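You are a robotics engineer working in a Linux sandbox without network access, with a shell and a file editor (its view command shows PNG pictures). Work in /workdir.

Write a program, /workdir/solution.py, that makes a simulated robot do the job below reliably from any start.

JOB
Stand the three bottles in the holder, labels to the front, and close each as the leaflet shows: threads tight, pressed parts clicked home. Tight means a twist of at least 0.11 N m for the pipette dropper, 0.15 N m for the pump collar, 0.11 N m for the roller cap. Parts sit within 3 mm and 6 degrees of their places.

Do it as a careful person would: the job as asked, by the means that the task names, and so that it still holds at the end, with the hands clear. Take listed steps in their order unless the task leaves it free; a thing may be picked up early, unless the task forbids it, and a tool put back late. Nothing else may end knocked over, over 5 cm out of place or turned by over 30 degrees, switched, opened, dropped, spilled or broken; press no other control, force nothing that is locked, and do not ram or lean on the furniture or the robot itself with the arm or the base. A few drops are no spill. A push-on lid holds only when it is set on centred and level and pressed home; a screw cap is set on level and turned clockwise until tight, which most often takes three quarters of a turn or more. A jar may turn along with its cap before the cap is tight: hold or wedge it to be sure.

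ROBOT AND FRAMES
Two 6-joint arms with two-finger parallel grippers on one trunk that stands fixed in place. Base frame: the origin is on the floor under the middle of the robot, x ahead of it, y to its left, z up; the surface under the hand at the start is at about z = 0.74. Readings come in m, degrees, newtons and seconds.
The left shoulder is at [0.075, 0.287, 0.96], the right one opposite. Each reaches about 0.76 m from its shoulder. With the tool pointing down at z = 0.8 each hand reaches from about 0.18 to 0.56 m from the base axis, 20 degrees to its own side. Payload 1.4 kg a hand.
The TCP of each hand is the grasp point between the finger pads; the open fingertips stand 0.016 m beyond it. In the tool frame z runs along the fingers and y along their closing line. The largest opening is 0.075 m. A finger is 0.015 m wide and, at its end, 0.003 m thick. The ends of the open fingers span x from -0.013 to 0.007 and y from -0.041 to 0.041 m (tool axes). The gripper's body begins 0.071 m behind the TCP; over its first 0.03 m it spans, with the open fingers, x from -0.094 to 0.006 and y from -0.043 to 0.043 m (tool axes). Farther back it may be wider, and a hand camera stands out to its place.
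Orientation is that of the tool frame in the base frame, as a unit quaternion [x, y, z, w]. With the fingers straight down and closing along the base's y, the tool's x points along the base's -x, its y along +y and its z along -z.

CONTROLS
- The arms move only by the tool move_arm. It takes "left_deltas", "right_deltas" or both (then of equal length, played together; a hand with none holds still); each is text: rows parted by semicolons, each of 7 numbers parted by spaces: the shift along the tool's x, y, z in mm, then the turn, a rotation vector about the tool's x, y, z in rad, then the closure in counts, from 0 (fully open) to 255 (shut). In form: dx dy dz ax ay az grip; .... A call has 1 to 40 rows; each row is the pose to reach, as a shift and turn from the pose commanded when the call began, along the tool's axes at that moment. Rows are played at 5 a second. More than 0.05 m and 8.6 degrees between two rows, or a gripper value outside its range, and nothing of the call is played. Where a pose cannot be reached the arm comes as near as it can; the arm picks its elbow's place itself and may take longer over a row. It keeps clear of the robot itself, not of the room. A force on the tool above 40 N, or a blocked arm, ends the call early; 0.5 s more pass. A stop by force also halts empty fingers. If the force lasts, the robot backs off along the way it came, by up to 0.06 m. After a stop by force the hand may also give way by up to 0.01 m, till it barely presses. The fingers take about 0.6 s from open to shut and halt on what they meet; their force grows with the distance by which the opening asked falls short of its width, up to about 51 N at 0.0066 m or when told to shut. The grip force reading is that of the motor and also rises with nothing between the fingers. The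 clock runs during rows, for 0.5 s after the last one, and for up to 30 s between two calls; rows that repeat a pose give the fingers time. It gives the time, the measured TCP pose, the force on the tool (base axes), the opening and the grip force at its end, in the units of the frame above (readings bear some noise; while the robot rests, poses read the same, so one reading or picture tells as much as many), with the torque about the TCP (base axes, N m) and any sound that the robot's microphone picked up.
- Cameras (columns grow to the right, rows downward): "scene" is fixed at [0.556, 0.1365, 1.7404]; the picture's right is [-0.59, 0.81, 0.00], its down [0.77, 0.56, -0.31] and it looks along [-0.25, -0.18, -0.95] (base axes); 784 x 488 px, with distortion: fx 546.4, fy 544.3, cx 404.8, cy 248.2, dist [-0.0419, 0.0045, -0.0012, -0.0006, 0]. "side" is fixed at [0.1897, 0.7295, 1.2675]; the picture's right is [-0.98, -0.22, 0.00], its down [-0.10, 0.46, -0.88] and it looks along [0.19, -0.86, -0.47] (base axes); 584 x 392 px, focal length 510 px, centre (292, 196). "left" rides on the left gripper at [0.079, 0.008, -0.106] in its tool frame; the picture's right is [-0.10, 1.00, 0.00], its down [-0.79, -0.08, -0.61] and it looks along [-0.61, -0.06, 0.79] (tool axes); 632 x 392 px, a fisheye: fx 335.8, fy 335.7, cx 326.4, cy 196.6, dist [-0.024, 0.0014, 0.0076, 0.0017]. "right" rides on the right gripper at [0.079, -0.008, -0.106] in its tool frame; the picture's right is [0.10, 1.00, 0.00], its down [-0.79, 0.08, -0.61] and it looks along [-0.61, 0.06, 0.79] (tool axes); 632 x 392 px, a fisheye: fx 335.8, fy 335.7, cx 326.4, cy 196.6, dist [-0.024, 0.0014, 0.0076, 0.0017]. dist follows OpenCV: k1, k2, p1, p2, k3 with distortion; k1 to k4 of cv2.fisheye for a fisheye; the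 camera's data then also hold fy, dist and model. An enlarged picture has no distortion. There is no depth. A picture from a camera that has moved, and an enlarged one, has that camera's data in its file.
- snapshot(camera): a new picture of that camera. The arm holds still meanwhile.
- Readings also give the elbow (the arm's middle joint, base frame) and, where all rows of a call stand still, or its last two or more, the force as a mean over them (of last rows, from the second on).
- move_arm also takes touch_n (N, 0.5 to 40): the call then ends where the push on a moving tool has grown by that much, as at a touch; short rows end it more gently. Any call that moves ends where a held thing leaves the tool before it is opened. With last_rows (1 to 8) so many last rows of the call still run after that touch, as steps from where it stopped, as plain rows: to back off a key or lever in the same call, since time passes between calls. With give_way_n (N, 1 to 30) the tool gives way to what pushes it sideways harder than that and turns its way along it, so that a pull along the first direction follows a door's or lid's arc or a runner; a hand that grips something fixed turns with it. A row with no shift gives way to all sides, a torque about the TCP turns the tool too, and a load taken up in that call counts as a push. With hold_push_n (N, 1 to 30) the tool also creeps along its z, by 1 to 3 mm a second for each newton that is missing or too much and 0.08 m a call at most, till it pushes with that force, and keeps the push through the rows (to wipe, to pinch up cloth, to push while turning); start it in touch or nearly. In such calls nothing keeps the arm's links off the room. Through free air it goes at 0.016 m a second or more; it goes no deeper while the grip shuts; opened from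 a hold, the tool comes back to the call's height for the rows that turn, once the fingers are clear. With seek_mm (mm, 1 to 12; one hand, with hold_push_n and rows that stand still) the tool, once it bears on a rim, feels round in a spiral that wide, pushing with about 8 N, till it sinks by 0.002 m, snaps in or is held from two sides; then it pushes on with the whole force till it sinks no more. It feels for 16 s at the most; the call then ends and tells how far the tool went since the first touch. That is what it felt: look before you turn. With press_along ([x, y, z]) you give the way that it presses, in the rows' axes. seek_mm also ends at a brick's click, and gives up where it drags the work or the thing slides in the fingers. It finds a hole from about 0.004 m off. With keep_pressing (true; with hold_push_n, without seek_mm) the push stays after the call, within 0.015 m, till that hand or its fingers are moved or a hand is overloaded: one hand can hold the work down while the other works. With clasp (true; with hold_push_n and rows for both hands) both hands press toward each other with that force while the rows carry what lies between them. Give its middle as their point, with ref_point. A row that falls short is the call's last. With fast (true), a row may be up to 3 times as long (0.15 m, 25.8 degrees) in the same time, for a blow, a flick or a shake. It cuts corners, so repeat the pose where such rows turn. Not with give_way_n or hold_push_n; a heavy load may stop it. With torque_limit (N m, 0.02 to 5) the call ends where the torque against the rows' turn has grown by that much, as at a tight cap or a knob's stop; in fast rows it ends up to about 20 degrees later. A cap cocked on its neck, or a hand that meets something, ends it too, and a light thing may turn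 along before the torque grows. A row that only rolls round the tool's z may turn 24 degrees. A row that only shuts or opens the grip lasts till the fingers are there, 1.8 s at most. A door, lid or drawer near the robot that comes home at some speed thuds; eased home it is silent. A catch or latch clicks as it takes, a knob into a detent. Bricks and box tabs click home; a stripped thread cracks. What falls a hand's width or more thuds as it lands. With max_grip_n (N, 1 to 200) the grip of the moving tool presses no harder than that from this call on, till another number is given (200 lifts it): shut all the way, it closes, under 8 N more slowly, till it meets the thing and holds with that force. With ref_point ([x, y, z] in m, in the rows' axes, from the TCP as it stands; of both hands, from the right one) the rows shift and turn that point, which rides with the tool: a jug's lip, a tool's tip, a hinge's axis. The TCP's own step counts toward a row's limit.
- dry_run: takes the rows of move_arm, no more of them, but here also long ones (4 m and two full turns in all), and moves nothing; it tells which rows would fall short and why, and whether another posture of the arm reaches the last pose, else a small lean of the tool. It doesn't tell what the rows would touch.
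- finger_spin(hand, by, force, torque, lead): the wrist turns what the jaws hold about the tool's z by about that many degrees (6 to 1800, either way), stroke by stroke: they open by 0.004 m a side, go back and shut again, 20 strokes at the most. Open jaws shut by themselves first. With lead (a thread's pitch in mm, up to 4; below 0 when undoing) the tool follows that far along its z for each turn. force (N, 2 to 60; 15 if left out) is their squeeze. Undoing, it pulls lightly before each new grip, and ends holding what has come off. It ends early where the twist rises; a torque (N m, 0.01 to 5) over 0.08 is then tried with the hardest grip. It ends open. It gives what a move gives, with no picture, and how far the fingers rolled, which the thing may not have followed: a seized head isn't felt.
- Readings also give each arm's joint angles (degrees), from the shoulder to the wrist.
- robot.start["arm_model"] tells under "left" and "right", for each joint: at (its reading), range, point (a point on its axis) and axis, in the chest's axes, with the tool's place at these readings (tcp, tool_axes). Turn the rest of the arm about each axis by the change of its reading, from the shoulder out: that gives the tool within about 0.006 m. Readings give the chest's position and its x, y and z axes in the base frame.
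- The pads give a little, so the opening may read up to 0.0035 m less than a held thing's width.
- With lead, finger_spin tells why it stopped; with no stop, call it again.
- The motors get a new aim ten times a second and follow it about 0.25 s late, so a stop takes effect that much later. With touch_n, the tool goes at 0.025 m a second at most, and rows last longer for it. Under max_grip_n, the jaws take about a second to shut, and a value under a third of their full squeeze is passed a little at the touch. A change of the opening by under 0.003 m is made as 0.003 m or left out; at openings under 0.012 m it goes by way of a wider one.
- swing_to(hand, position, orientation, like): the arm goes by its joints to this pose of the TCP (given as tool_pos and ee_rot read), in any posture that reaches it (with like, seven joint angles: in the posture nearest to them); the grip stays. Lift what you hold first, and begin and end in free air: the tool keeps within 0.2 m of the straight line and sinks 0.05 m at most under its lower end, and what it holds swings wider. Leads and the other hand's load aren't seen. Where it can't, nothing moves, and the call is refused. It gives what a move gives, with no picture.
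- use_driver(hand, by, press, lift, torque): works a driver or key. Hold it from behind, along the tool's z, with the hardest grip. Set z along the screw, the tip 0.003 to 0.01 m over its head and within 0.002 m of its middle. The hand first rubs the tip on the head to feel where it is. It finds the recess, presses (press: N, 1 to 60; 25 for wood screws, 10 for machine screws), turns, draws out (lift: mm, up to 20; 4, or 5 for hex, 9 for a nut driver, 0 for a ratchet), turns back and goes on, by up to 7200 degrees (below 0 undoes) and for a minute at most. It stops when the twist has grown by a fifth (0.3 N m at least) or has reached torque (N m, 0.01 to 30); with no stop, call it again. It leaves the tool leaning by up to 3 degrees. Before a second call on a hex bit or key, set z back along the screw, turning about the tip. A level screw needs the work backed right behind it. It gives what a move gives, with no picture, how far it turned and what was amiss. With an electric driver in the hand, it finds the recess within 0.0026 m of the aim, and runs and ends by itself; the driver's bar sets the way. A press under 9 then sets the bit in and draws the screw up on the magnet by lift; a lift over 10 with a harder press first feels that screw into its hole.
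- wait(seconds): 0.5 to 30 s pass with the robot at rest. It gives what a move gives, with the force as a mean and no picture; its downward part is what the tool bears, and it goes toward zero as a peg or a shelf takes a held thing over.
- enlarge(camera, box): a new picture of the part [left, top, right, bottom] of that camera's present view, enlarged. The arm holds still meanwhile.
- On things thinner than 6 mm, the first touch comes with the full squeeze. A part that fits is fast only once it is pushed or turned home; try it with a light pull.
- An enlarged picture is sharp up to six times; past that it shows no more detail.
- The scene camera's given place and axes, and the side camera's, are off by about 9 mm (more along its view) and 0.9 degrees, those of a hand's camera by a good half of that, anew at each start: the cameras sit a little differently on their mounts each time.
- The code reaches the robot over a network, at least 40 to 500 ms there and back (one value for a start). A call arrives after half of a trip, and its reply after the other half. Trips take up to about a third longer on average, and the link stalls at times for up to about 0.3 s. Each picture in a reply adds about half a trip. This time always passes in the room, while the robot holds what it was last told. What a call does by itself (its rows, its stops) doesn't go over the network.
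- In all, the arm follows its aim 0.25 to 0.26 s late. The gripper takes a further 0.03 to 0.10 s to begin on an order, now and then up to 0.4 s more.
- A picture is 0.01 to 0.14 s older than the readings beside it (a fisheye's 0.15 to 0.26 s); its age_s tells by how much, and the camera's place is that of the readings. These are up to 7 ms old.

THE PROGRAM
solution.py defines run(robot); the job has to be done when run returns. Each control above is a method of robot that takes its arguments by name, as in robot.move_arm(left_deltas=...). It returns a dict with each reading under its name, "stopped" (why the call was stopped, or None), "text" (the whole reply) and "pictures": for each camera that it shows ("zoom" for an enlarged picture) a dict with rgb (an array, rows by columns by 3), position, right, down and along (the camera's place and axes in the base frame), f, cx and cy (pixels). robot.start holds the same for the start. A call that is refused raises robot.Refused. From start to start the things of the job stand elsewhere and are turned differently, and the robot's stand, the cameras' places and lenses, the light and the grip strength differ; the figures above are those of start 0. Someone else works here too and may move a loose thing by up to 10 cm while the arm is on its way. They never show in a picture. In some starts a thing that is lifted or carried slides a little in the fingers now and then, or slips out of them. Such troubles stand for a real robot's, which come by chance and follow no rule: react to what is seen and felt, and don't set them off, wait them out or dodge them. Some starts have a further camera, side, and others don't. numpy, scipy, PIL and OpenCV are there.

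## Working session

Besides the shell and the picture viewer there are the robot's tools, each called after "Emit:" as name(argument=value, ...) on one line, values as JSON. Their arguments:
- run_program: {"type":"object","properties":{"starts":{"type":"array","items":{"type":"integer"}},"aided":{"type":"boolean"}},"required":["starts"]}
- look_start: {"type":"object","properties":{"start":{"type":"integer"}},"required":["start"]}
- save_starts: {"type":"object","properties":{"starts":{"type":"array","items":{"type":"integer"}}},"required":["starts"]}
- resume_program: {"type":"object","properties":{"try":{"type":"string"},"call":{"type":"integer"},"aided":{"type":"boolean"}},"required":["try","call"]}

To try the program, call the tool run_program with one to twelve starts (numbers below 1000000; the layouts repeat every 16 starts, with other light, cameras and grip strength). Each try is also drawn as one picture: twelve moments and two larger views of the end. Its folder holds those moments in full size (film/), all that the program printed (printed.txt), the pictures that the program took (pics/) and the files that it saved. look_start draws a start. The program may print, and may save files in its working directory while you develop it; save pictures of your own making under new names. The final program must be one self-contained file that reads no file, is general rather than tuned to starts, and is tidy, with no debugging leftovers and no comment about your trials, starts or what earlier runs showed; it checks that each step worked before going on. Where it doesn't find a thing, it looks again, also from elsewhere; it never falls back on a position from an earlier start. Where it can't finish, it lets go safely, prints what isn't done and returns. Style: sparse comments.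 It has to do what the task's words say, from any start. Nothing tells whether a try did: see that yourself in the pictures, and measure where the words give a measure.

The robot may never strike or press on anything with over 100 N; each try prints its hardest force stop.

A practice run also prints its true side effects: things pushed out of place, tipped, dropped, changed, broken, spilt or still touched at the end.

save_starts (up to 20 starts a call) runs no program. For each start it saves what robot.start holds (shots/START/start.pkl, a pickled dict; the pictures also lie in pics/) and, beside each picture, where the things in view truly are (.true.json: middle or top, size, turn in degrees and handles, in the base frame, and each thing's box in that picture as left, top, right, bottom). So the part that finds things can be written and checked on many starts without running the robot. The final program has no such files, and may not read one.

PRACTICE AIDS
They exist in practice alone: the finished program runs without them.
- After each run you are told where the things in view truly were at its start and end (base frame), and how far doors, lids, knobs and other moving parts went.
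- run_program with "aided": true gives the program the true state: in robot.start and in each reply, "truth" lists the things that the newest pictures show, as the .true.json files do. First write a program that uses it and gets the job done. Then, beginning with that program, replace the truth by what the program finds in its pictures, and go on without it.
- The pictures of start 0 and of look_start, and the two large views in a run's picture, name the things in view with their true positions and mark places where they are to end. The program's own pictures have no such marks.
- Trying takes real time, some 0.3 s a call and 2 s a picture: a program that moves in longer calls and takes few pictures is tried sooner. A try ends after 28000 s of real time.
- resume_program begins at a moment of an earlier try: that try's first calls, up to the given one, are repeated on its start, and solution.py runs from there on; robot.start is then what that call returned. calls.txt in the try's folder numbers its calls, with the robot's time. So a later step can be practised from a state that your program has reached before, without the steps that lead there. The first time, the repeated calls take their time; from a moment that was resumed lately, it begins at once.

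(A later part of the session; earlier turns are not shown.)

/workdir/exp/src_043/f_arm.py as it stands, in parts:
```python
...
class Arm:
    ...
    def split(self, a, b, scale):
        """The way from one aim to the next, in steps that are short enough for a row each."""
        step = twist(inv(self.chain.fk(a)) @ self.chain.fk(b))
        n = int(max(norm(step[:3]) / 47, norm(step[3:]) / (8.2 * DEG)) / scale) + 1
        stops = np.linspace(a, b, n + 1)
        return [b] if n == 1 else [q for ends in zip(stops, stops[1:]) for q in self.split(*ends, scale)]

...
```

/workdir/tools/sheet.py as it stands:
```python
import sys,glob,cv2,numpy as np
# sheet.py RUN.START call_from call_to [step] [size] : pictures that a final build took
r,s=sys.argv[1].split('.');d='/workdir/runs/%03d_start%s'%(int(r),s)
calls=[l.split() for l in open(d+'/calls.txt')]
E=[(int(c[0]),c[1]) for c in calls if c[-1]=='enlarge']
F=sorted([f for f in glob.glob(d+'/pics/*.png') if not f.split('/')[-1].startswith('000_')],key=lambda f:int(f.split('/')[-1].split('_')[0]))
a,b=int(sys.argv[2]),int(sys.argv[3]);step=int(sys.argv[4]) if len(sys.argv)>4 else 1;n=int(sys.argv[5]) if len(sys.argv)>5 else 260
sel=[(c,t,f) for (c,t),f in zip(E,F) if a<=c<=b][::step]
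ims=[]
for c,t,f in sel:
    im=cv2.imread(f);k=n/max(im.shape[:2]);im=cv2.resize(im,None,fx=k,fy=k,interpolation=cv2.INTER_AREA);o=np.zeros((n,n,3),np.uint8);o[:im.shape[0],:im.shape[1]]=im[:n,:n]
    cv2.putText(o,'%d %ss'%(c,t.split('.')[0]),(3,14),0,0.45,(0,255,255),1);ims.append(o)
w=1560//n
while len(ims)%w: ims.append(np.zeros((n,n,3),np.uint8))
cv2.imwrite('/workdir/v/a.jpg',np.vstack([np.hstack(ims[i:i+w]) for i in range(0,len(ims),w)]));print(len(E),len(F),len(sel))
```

Emit:
resume_program(try="runs/043_start1006", call=109)

```text
start 1006: the program ran to its end; ended at 230 s after 1 calls; force stops 0; side effects: none; picture: runs/049_start1006/film.png
truly, at the start (base frame, m): capping holder middle [0.522, -0.071, 0.758], turned 150.0 degrees; dropper show bottle middle [0.582, 0.172, 0.781], turned -78.0 degrees; spray show bottle middle [0.496, 0.239, 0.781], turned -78.0 degrees; roller show bottle middle [0.569, 0.255, 0.781], turned -78.0 degrees; spray pump middle [0.542, -0.306, 0.789], turned -90.0 degrees; neck wiper middle [0.475, -0.22, 0.75], turned -90.0 degrees; pipette dropper middle [0.484, -0.446, 0.753], turned 116.0 degrees; pump collar middle [0.475, -0.32, 0.751], turned -90.0 degrees; spray button middle [0.402, -0.27, 0.751], turned -90.0 degrees; spray cover middle [0.43, 0.224, 0.767], turned -78.0 degrees; roller ball middle [0.475, -0.27, 0.755], turned -90.0 degrees; roller cap middle [0.47, 0.147, 0.759], turned -78.0 degrees; closure tray middle [0.47, -0.27, 0.774], turned -90.0 degrees
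truly, at the end (base frame, m): capping holder middle [0.522, -0.071, 0.758], turned 150.0 degrees; dropper show bottle middle [0.576, -0.107, 0.791], turned 150.0 degrees; spray show bottle middle [0.515, 0.174, 0.781], turned -160.0 degrees; roller show bottle middle [0.569, 0.255, 0.781], turned -78.0 degrees; spray pump middle [0.542, -0.306, 0.789], turned -90.0 degrees; neck wiper middle [0.475, -0.22, 0.75], turned -90.0 degrees; pipette dropper middle [0.484, -0.446, 0.753], turned 116.0 degrees; pump collar middle [0.475, -0.32, 0.751], turned -90.0 degrees; spray button middle [0.402, -0.27, 0.751], turned -90.0 degrees; spray cover middle [0.43, 0.224, 0.767], turned -78.0 degrees; roller ball middle [0.475, -0.27, 0.755], turned -90.0 degrees; roller cap middle [0.47, 0.147, 0.759], turned -78.0 degrees; show bottle tray middle [0.509, 0.199, 0.745], turned -78.0 degrees; show bottle leaflet middle [0.774, -0.004, 0.873], turned -89.0 degrees; face cloth middle [0.646, 0.466, 0.758], its own corners [[0.744, 0.554, 0.756], [0.555, 0.555, 0.747], [0.546, 0.403, 0.747], [0.744, 0.376, 0.751]], 39% lying open; face cloth tray middle [0.645, 0.465, 0.76], turned -90.0 degrees
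None | ['clock: 224.4', 'left_tool_pos: [0.5118, 0.1784, 0.8454]', 'left_force: [-2.1, 0.3, -2.9]', 'left_width: 0.0468', 'left_finger_force: 0.1', 'left_joint angles: [14.4, 49.9, 0.0, 62.8, 61.9, 76.1, -53.6]', 'right_tool_pos: [0.4906, -0.5696, 1.2091]', 'right_joint angles: [-32.0, -0.7, 0.0, 98.2, -7.8, 90.4, 0.3]', "left joints allow a turn about the tool's z of: [60.0, -180.0]"]
right [-32.0, -0.7, 0.0, 98.2, -7.8, 90.4, 0.3] -> [-32.0, -1.2, 0.0, 98.7, -8.1, 90.8, 0.8]
```

```bash
cd /workdir && python3 tools/sheet.py 43.1001 395 580 1 156
```

```text
418 418 109
```

View /workdir/v/a.jpg

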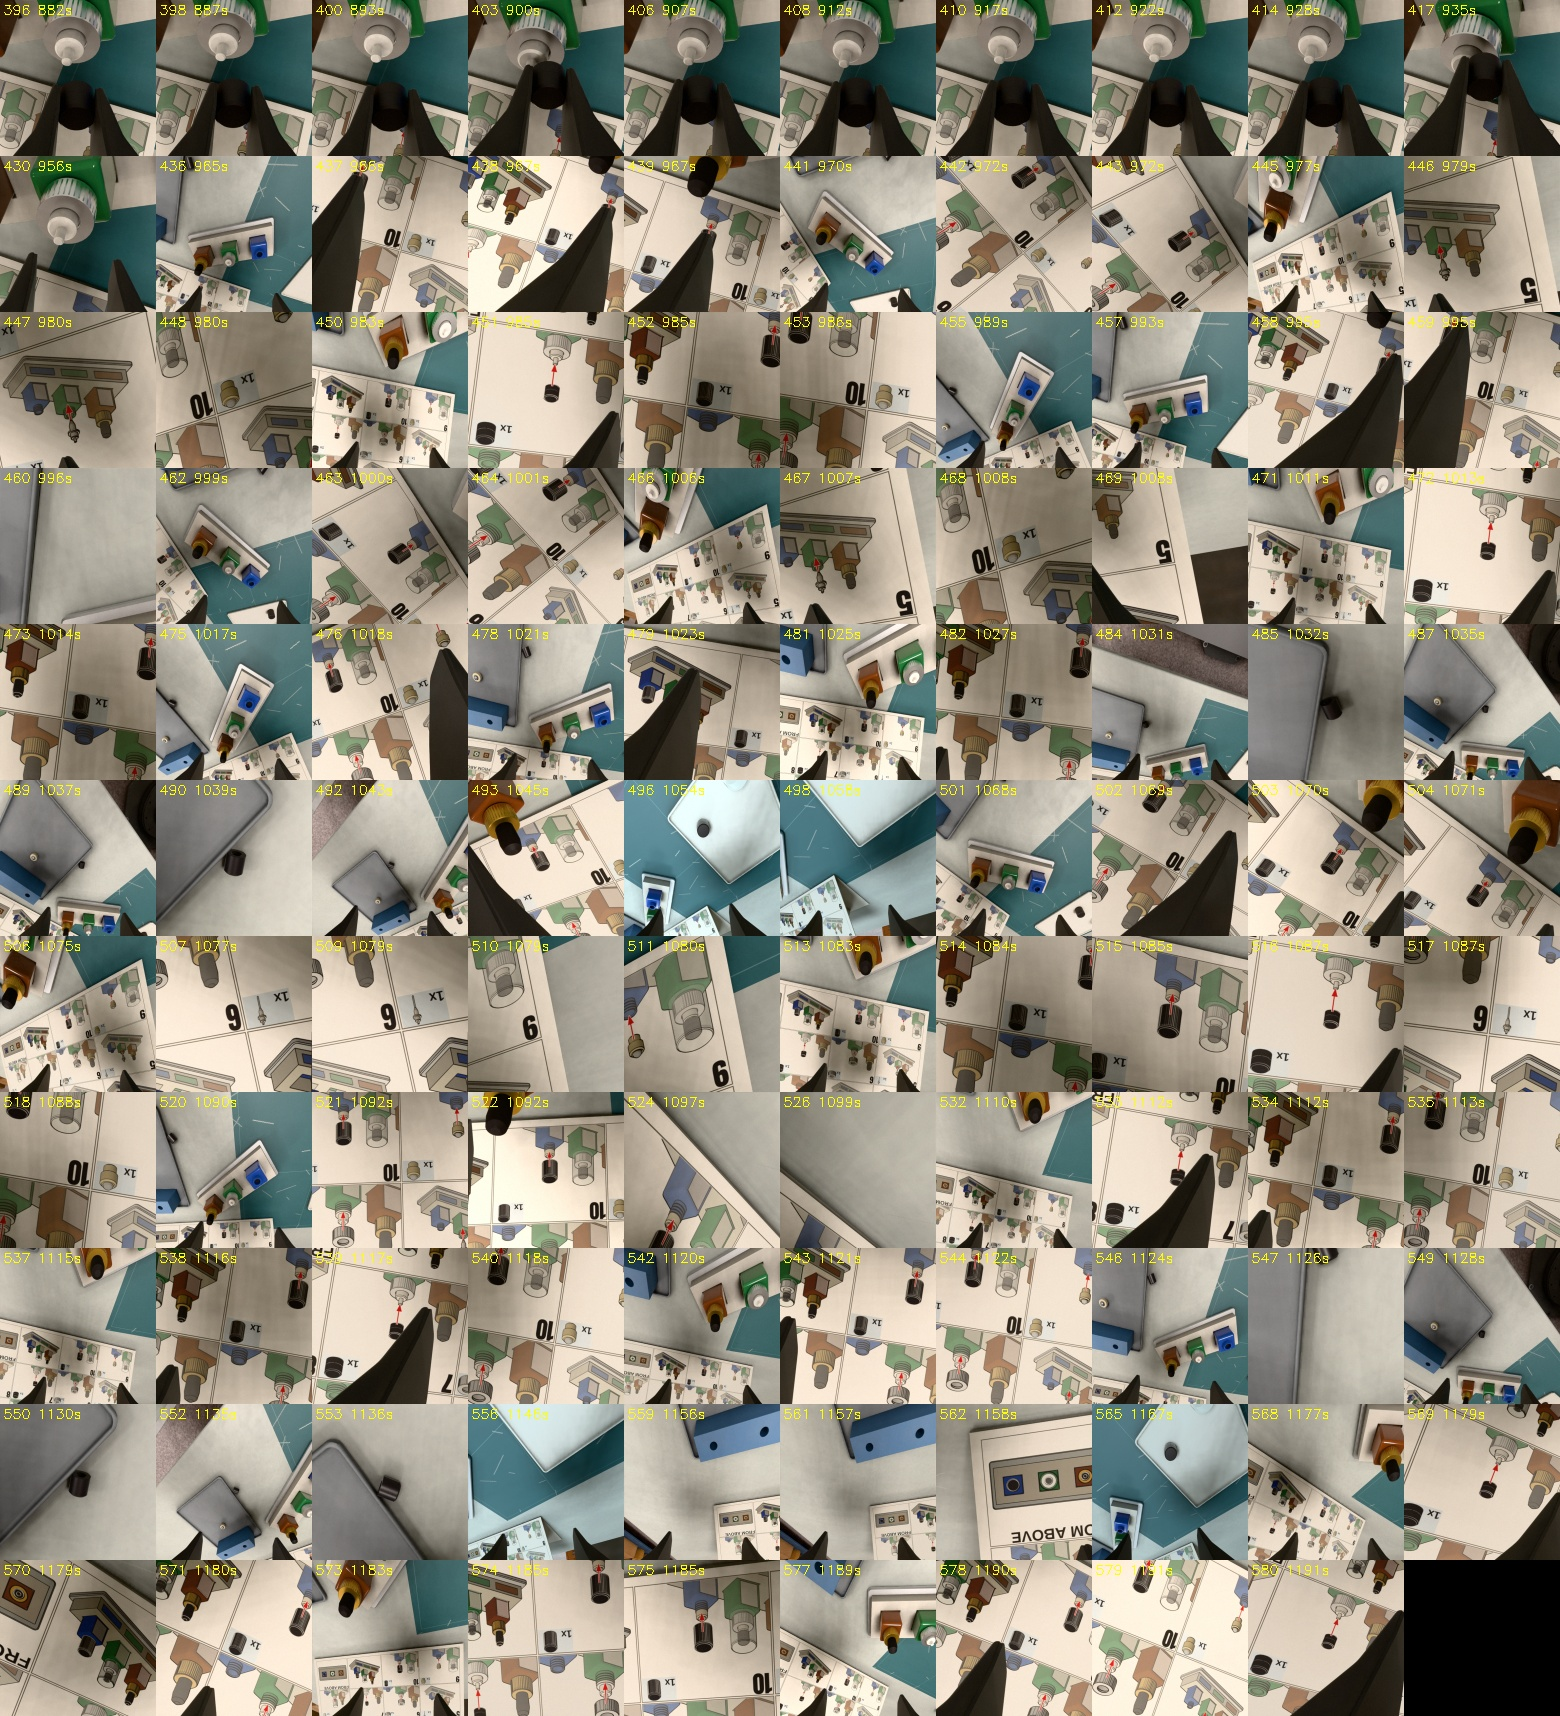

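```bash
cd /workdir && python3 tools/sheet.py 43.1001 30 395 2 156; cp v/a.jpg v/b.jpg; python3 tools/sheet.py 43.1001 600 1044 2 156
```

```text
418 418 66
418 418 75
```

View /workdir/v/b.jpg

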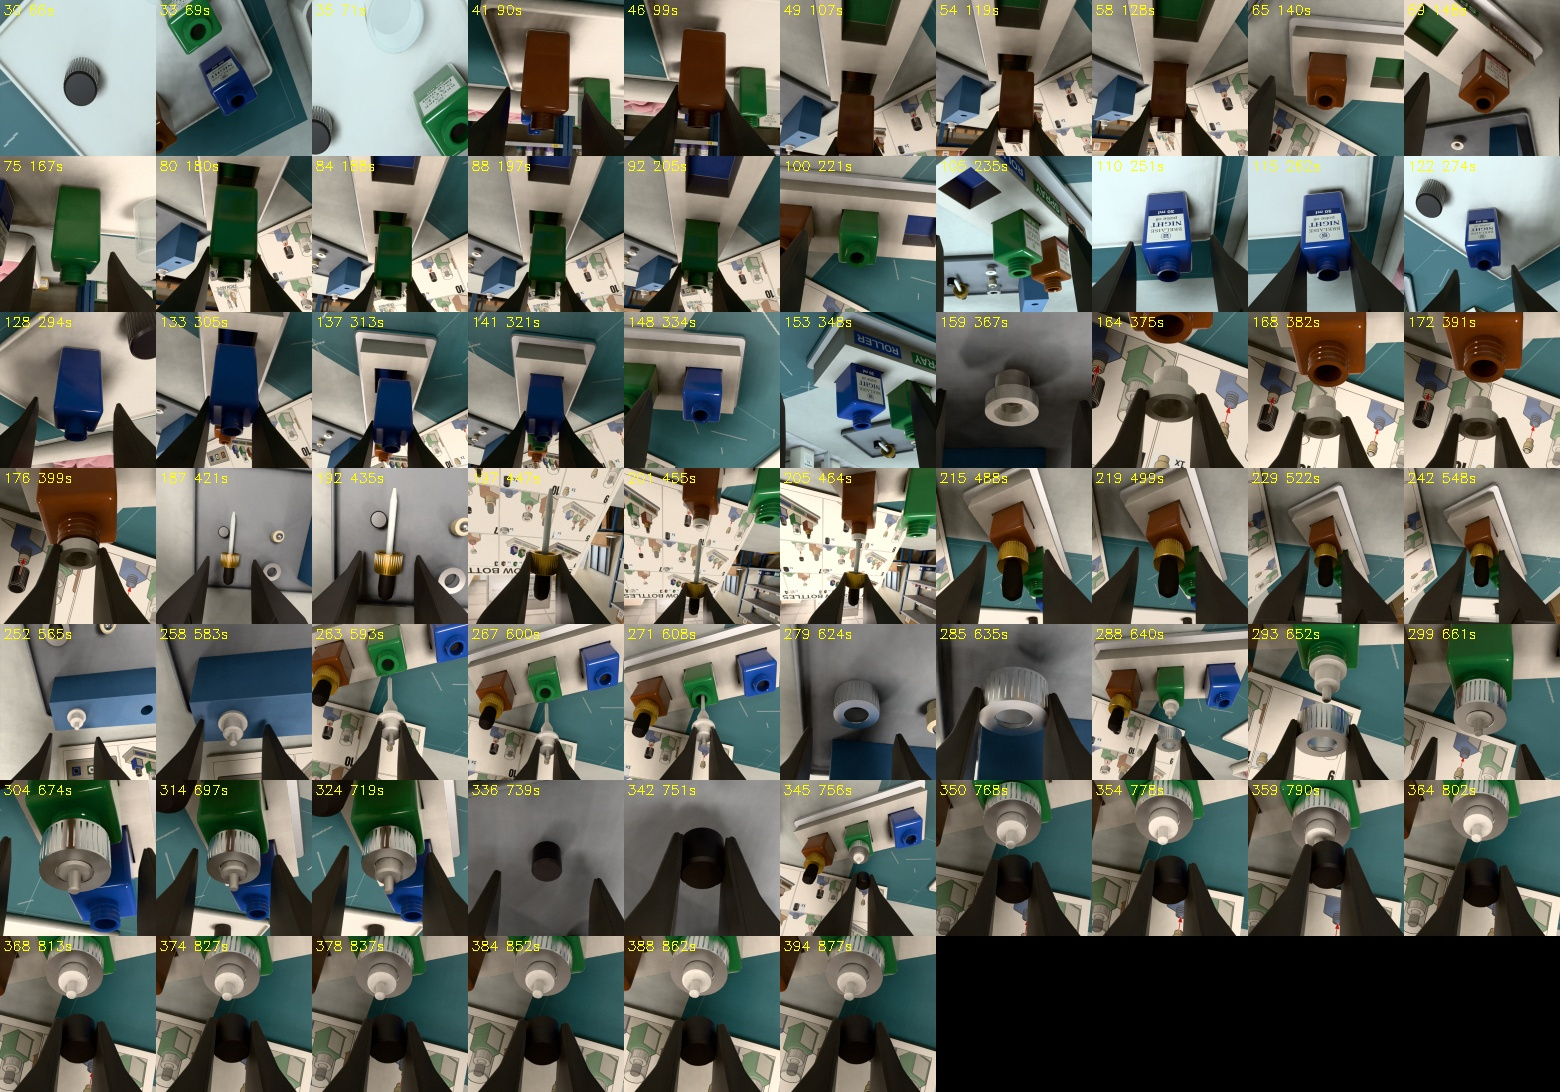

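View /workdir/v/a.jpg

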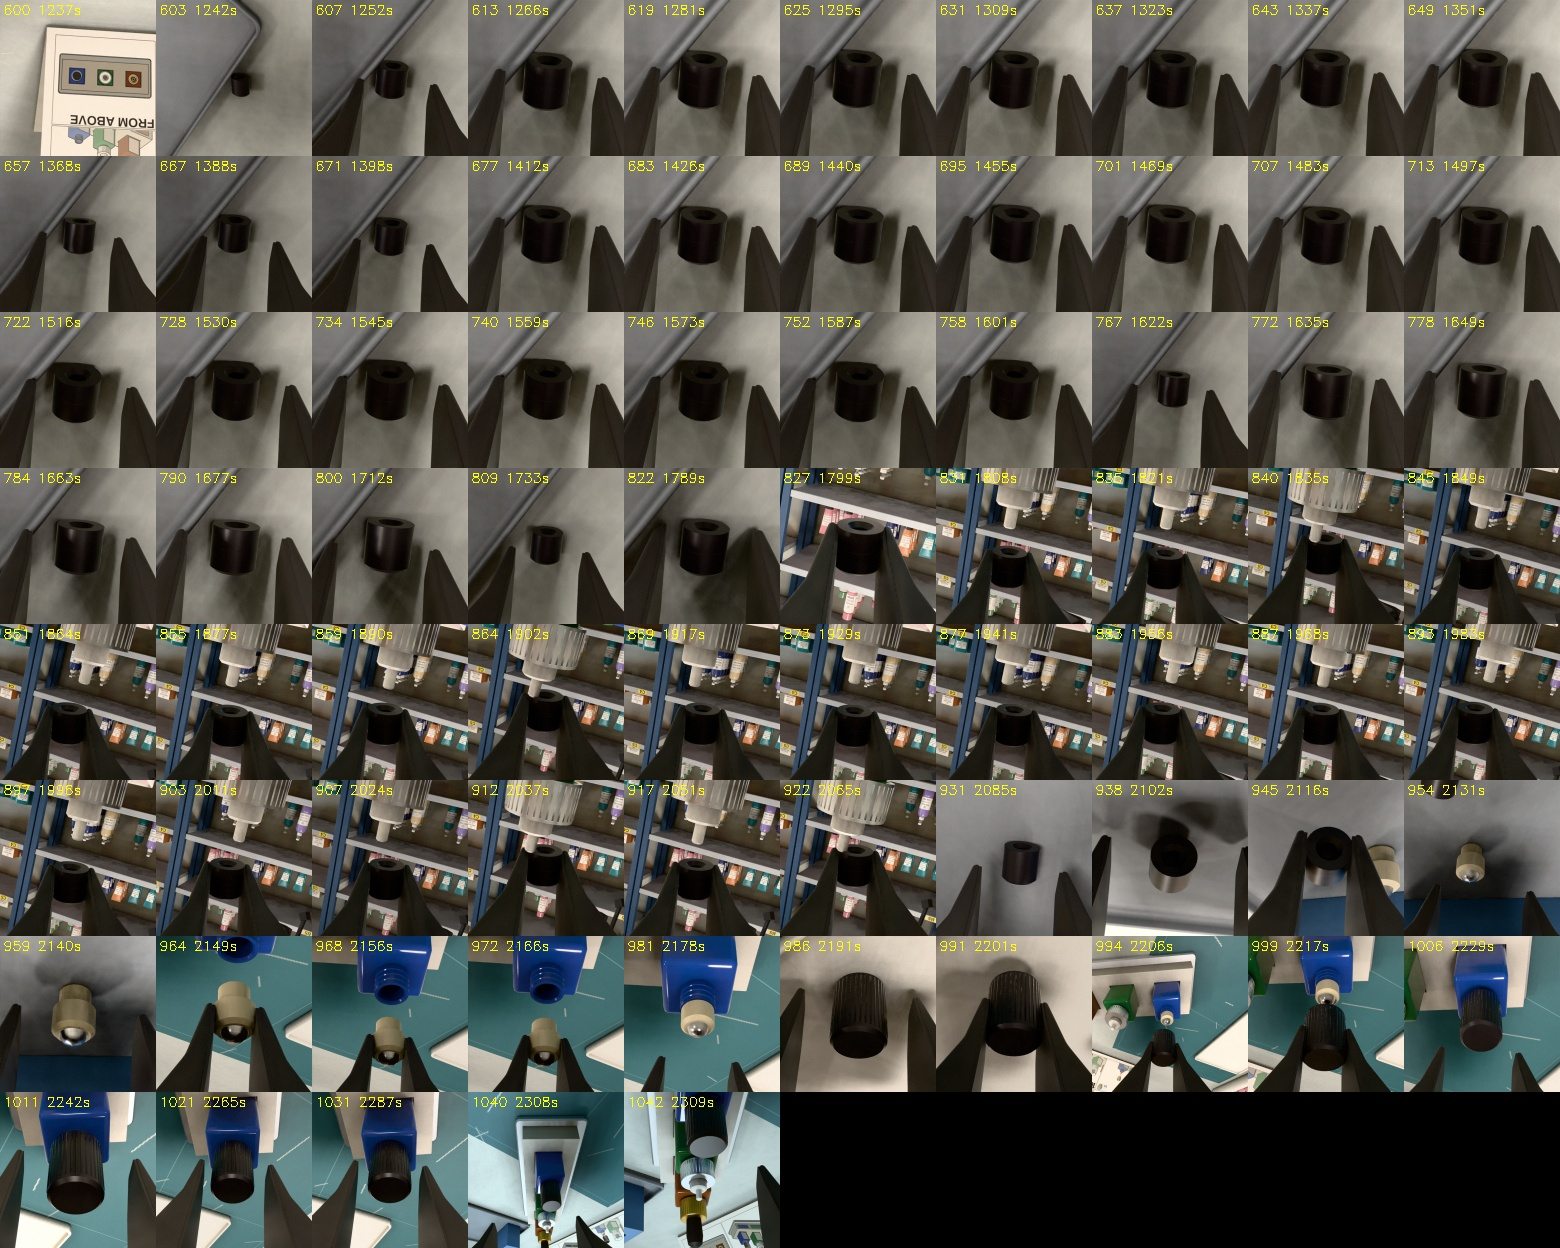

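```bash
cd /workdir && python3 - <<'E'
import glob,cv2,numpy as np
d='runs/043_start1001';calls=[l.split() for l in open(d+'/calls.txt')]
E=[int(c[0]) for c in calls if c[-1]=='enlarge'];F=sorted([f for f in glob.glob(d+'/pics/*.png') if '/000_' not in f],key=lambda f:int(f.split('/')[-1].split('_')[0]))
m=dict(zip(E,F));print([e for e in E if 325<e<432])
ims=[]
for c in (342,348,356,359,400,403,417,430):
    im=cv2.imread(m[c]);im=cv2.resize(im,(390,390),interpolation=cv2.INTER_AREA);im=((im/255.)**0.6*255).astype(np.uint8);cv2.putText(im,str(c),(3,14),0,0.5,(0,255,255),1);ims.append(im)
cv2.imwrite('v/a.jpg',np.vstack([np.hstack(ims[:4]),np.hstack(ims[4:])]))
E
sed -n '332,432p' runs/043_start1001/calls.txt | awk '{printf "%s:%.1f%s ", $1,$2-p,substr($4,1,1); p=$2}'; echo; cat src/e_things.py
```

```text
[334, 336, 339, 342, 344, 345, 348, 350, 352, 354, 356, 359, 362, 364, 366, 368, 371, 374, 376, 378, 381, 384, 386, 388, 391, 394, 396, 398, 400, 403, 406, 408, 410, 412, 414, 417, 430]
332:731.9m 333:1.6m 334:0.3e 335:5.1m 336:0.3e 337:1.9m 338:5.3m 339:0.3e 340:2.5m 341:1.4m 342:0.4e 343:4.1m 344:0.4e 345:0.6e 346:2.2m 347:4.1m 348:0.3e 349:5.0m 350:0.4e 351:4.8m 352:0.3e 353:4.8m 354:0.4e 355:4.8m 356:0.3e 357:3.2m 358:3.5m 359:0.3e 360:2.3m 361:4.1m 362:0.3e 363:5.2m 364:0.3e 365:4.8m 366:0.4e 367:5.1m 368:0.3e 369:3.3m 370:3.4m 371:0.4e 372:2.5m 373:4.0m 374:0.4e 375:4.8m 376:0.4e 377:4.7m 378:0.3e 379:3.7m 380:3.4m 381:0.4e 382:2.8m 383:4.1m 384:0.3e 385:5.0m 386:0.3e 387:4.7m 388:0.4e 389:3.7m 390:3.4m 391:0.3e 392:2.8m 393:4.1m 394:0.3e 395:4.9m 396:0.3e 397:5.0m 398:0.3e 399:5.0m 400:0.3e 401:3.5m 402:3.4m 403:0.3e 404:2.5m 405:4.1m 406:0.3e 407:5.1m 408:0.3e 409:4.8m 410:0.3e 411:5.0m 412:0.3e 413:5.1m 414:0.3e 415:3.4m 416:3.5m 417:0.4e 418:2.3m 419:1.2m 420:1.9m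 421:1.8m 422:1.8m 423:1.9m 424:1.8m 425:2.0m 426:1.8m 427:1.3m 428:1.4m 429:1.6m 430:0.3e 431:2.1w 432:1.5m 
# ---------------------------------------------------------------- the things

TRAY_FLOOR, TRAY_HALF = TABLE + 4, np.array([85.7, 111.0])
POCKET_FLOOR, HOLDER_TOP, POCKET_PITCH = 14.0, 36.0, 65.0
RACK_TOP = 64.0
FIXTURES = {"holder": TABLE, "rack": TRAY_FLOOR, "white tray": TRAY_FLOOR, "grey tray": TRAY_FLOOR}
SHOULDER, NECK_TOP = 62.93, 74.83
THREAD = 3.1 / (2 * np.pi)
TIP = 15.8
BOTTLE_BODY = Box([-17.14, -17.14, 0], [17.14, 17.14, SHOULDER], 3.23)


def bottle_shape(neck, bore):
    return Union(BOTTLE_BODY, Lathe((bore, SHOULDER - 1), (neck, SHOULDER - 1), (neck, NECK_TOP), (bore, NECK_TOP)))


def tray_shape():
    x, y = TRAY_HALF
    return Union(*[Box([6 - x, s * y, 6], [x - 6, s * y, 6]) for s in (-1, 1)],
                 *[Box([s * x, 6 - y, 6], [s * x, y - 6, 6]) for s in (-1, 1)])


def dome(r, z):
    return [(r * np.cos(a), z + r * np.sin(a), SMOOTH) for a in (0.4, 0.62, 0.85, 1.1, 1.35)] + [(0, z + r)]


SMOOTH = "smooth"
SHAPES = {
    "holder": Union(Box([-99.45, -36.45, 9.95], [99.45, 32.45, HOLDER_TOP]),
                    hollows=[Box([x - 17.95, -17.95, POCKET_FLOOR - 1.1], [x + 17.95, 17.95, HOLDER_TOP])
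                             for x in (-POCKET_PITCH, 0, POCKET_PITCH)]),
    "rack": Union(Box([-62, -17.9, 0], [62, 17.9, RACK_TOP])),
    "white tray": tray_shape(),
    "grey tray": tray_shape(),
    "brown bottle": bottle_shape(9.08, 6.05),
    "green bottle": bottle_shape(10.08, 6.86),
    "blue bottle": bottle_shape(8.07, 6.05),
    "wiper": Lathe((3.75, 0), (5.07, 0), (5.8, 1.02), (5.8, 8.5), (8.7, 8.5), (8.7, 13.57), (5.81, 13.57), (3.75, 11.52)),
    "dropper": Lathe((0, 0), (1.18, 0), (3.07, 10.26, SMOOTH), (3.07, 68.51), (10.81, 68.51), (10.81, 53.76), (12.93, 53.76),
                     (12.93, 71.19, SMOOTH), (12.13, 72), (7.07, 72), (7.88, 89.23, SMOOTH), (6.65, 97.31, SMOOTH),
                     (3.03, 100.34, SMOOTH), (0, 100.65)),
    "pump": Lathe((0, -59.3), (0.9, -59.1, SMOOTH), (1.75, -58, SMOOTH), (1.75, -26, SMOOTH), (5.3, -15, SMOOTH), (5.3, 0),
                  (10, 0), (10, 2.6), (6.5, 2.6), (6.5, 12.05), (5.55, 13.05), (2.2, 13.05), (2.2, 20.6), (1.75, 21.1), (0, 21.1)),
    "collar": Lathe((11.23, 0), (13.37, 0), (13.37, 14.59), (7.32, 14.59), (7.32, 12.25), (11.23, 12.25)),
    "button": Lathe((0, 0), (7.25, 0), (7.25, 13.27), (6.24, 14.3), (0, 14.3)),
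    "cover": Lathe((0, 0), (16.66, 0), (16.66, 46.96), (0, 46.96)),
    "ball": Lathe((0, 0), (5.11, 0), (5.84, 1.02), (5.84, 8.46), (7.66, 8.46), (7.66, 16.93), (6.13, 18.46), (4.72, 18.46),
                  *dome(4.82, 17.77)),
    "cap": Lathe((0, 0), (12.15, 0), (12.15, 29.92), (10.63, 31.44), (0, 31.44)),
}
BOTTLES = {"brown bottle": -POCKET_PITCH, "green bottle": 0.0, "blue bottle": POCKET_PITCH}
LABELLED = {name: Union(SHAPES[name], Box([-13.33, -17.3, 30.66], [13.33, -17.3, 58.7])) for name in BOTTLES}


def stands(T):
    return T[2, 2] > 0.7


def unrolled(T):
    """A lying pose, turned about its own axis until its y is level."""
    return pose(T[:3, 3], rot_z(bearing(T[:3, 2])) @ rot([0, np.arccos(T[2, 2]), 0]))


class Hold:
    """Where on its axis a part is held, from above or from the side; its width there, the squeeze, the play in the
    fingers' height, how much worse it is than the best hold, and in how many ways round it can be taken."""

    def __init__(self, height, width, squeeze, play=1.5, side=False, cost=0.0, ways=36):
        self.height, self.width, self.squeeze, self.play = height, width, squeeze, play
        self.side, self.cost = side, cost
        self.spins = slice(0, None, 18 if side else 36 // ways)
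        self.opening = width + 13

    def pad(self, T):
        return apply(T, [0, 0, self.height])

    def tool(self, T, spin, lean, bank=0.0):
        """From the side, the lean counts from square to the part's axis, and the bank is a roll about that axis."""
        heading = bearing(T[:3, 2 if self.side else 0]) + spin
        lean += self.side * np.cos(spin) * np.arcsin(np.clip(T[2, 2], -1, 1))
        tips = self.pad(T) - self.side * min(4, 0.2 * self.width) * UP
        tool = tool_pose(tips, heading, lean) @ pose([-np.clip(8 * lean, -3, 3), 0, -TIP])
        return turned(tool, bank * T[:3, 2], self.pad(T)) if bank else tool


HOLDS = {
    **{name: [Hold(48, 34, 35, 3.5, ways=4), Hold(68, neck, 35, 1.6, cost=6.0),
              Hold(52, 34, 35, 2.5, True), Hold(14, 34, 35, 2.5, True, 8.0)]
       for name, neck in (("brown bottle", 18), ("green bottle", 20), ("blue bottle", 16))},
    "wiper": [Hold(9.4, 17, 35, 0.8), Hold(12, 17, 30, 1.2, True)],
    "dropper": [Hold(58, 25.4, 24, 2.0), Hold(62, 25.4, 30, 2.0, True), Hold(84, 15, 25, 1.5, True, 5.0)],
    "pump": [Hold(6.5, 13, 25), Hold(2.5, 20, 25, 1.5, True)],
    "collar": [Hold(4.5, 26, 26, 1.8), Hold(8, 26, 26, 2.0, True)],
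    "button": [Hold(4, 14, 35), Hold(9, 14, 30, 1.2, True)],
    "cover": [Hold(26, 33, 30, 3.0), Hold(35, 33, 25, 2.5, True)],
    "ball": [Hold(10, 15, 35, 1.0), Hold(14, 15, 30, 1.2, True)],
    "cap": [Hold(14, 24, 24, 3.5), Hold(21, 24, 26, 2.0, True)],
}


class Thing(Frame):
    def __init__(self, belief, name):
        super().__init__(belief, belief.room, np.eye(4), np.zeros((6, 6)))
        self.name, self.setbacks, self.moves = name, [], 0
        self.forget_label()
        self.skin, self.hull = self.solid.skin(), self.solid.hull()
        self.size = Size(belief, {"holder": 0.002, "rack": 0.01}.get(name, 0.02 if "tray" in name else 0.005))
        self.middle, self.radius = bounds(self.solid)
        self.span = 2.1 * self.radius + 28
        self.known = self.fastened = self.home = self.missed = False
        self.last_seen, self.glimpses = None, []

    def forget_label(self):
        self.faces = {0, 1, 2, 3} if self.name in BOTTLES else {0}

    @property
    def solid(self):
        return LABELLED[self.name] if self.name in BOTTLES and len(self.faces) == 1 else SHAPES[self.name]

    def centre(self):
        return apply(self.pose(), self.middle)

    def top(self):
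        return apply(self.pose(), self.hull)[:, 2].max()

    def bottom(self):
        return apply(self.pose(), self.hull)[:, 2].min()

    def points(self):
        return apply(self.pose(), self.skin)

    def holds(self):
        return [hold for hold in HOLDS[self.name] if hold.side != stands(self.pose())]

    def loose(self):
        return self.known and self.parent is self.belief.room and self.name not in FIXTURES

    def lose(self):
        self.known = self.home = False
        self.missed, self.last_seen, self.glimpses = True, np.r_[self.centre()[:2], TABLE], []
        self.forget_label()
        self.put(self.belief.room, self.pose(), np.zeros((6, 6)))


class Seat:
    """Where a part goes on its base. The heights count from the seated part: at which it rests unfastened, first
    meets the base, is surely caught by it and is clear of it. Lip is the height on the part of the edge that
    meets, and play is how far off it may come down."""

    def __init__(self, base, place, rest, entry, caught, clear, lip, play, keyed=False):
        self.base, self.local, self.keyed = base, pose(place), keyed
        self.rest, self.entry, self.caught, self.clear, self.lip, self.play = rest, entry, caught, clear, lip, play

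    def pose(self, rise=0.0, turn=0.0):
        return self.base.pose() @ self.local @ pose([0, 0, rise], rot_z(turn))

    def mouth(self):
        return apply(self.pose(self.entry), [0, 0, self.lip])

    def offset(self, part):
        """Where the part's lip is, seen from where it is to be."""
        return apply(inv(self.pose()) @ part.pose(), [0, 0, self.lip]) - [0, 0, self.lip]

    def has(self, part):
        turn, off = rotvec(inv(self.pose()) @ part.pose()), self.offset(part)
        upright = self.pose()[:3, 2] @ part.pose()[:3, 2] > np.cos(15 * DEG)
        return (part.parent is self.base and upright and norm(off[:2]) < 6 and off[2] < self.caught
                and not (self.keyed and abs(turn[2]) > 20 * DEG))

    def assume_height(self, part, height, sigma):
        T, H, _ = part.belief.relative(self.base, part)
        H = T[2:3, :3] @ adjoint(pose([0, 0, -self.lip]))[:3] @ H
        part.belief.assume(H, [height - self.offset(part)[2]], [sigma])


# The closures in the leaflet's order: the bottle, the seated part's height on it, then the seat's other measures.
CLOSURES = {
    "wiper": ("brown bottle", 66.0, 1.0, 8.2, 6.2, 8.2, 0, 0.55),
    "dropper": ("brown bottle", 11.4, 5.5, 68, 64, 68, 0, 1.0),
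    "pump": ("green bottle", 75.0, 0.0, 58, 54, 58, -58, 1.2),
    "collar": ("green bottle", 65.5, 5.5, 11, 9.6, 30, 6, 0.55),
    "button": ("green bottle", 89.0, 1.0, 6.2, 2.9, 6.2, 0, 0.55),
    "cover": ("green bottle", 62.3, 1.0, 17.5, 14.7, 41, 0, 0.6),
    "ball": ("blue bottle", 66.0, 1.0, 8.2, 5.2, 8.2, 0, 0.55),
    "cap": ("blue bottle", 62.7, 5.9, 20, 15, 25.5, 0, 0.6),
}
# Lying on their sides, these look alike either way round.
TWO_WAY = ("collar", "button", "cover", "cap")
PRESSED = ("wiper", "button", "cover", "ball")
# The twist that the wrist has to read, in N m: what the job asks, and a margin for the joint's friction.
SCREWED = {"dropper": 0.11 + 0.07, "collar": 0.15 + 0.07, "cap": 0.11 + 0.07}
WRIST_FRICTION = 0.12


def seat_of(things, name):
    if name in BOTTLES:
        depth = HOLDER_TOP - POCKET_FLOOR
        return Seat(things["holder"], [BOTTLES[name], 0, POCKET_FLOOR], 0, depth, depth - 4, depth, 0, 0.6, keyed=True)
    bottle, height, *measures = CLOSURES[name]
    return Seat(things[bottle], [0, 0, height], *measures)
```

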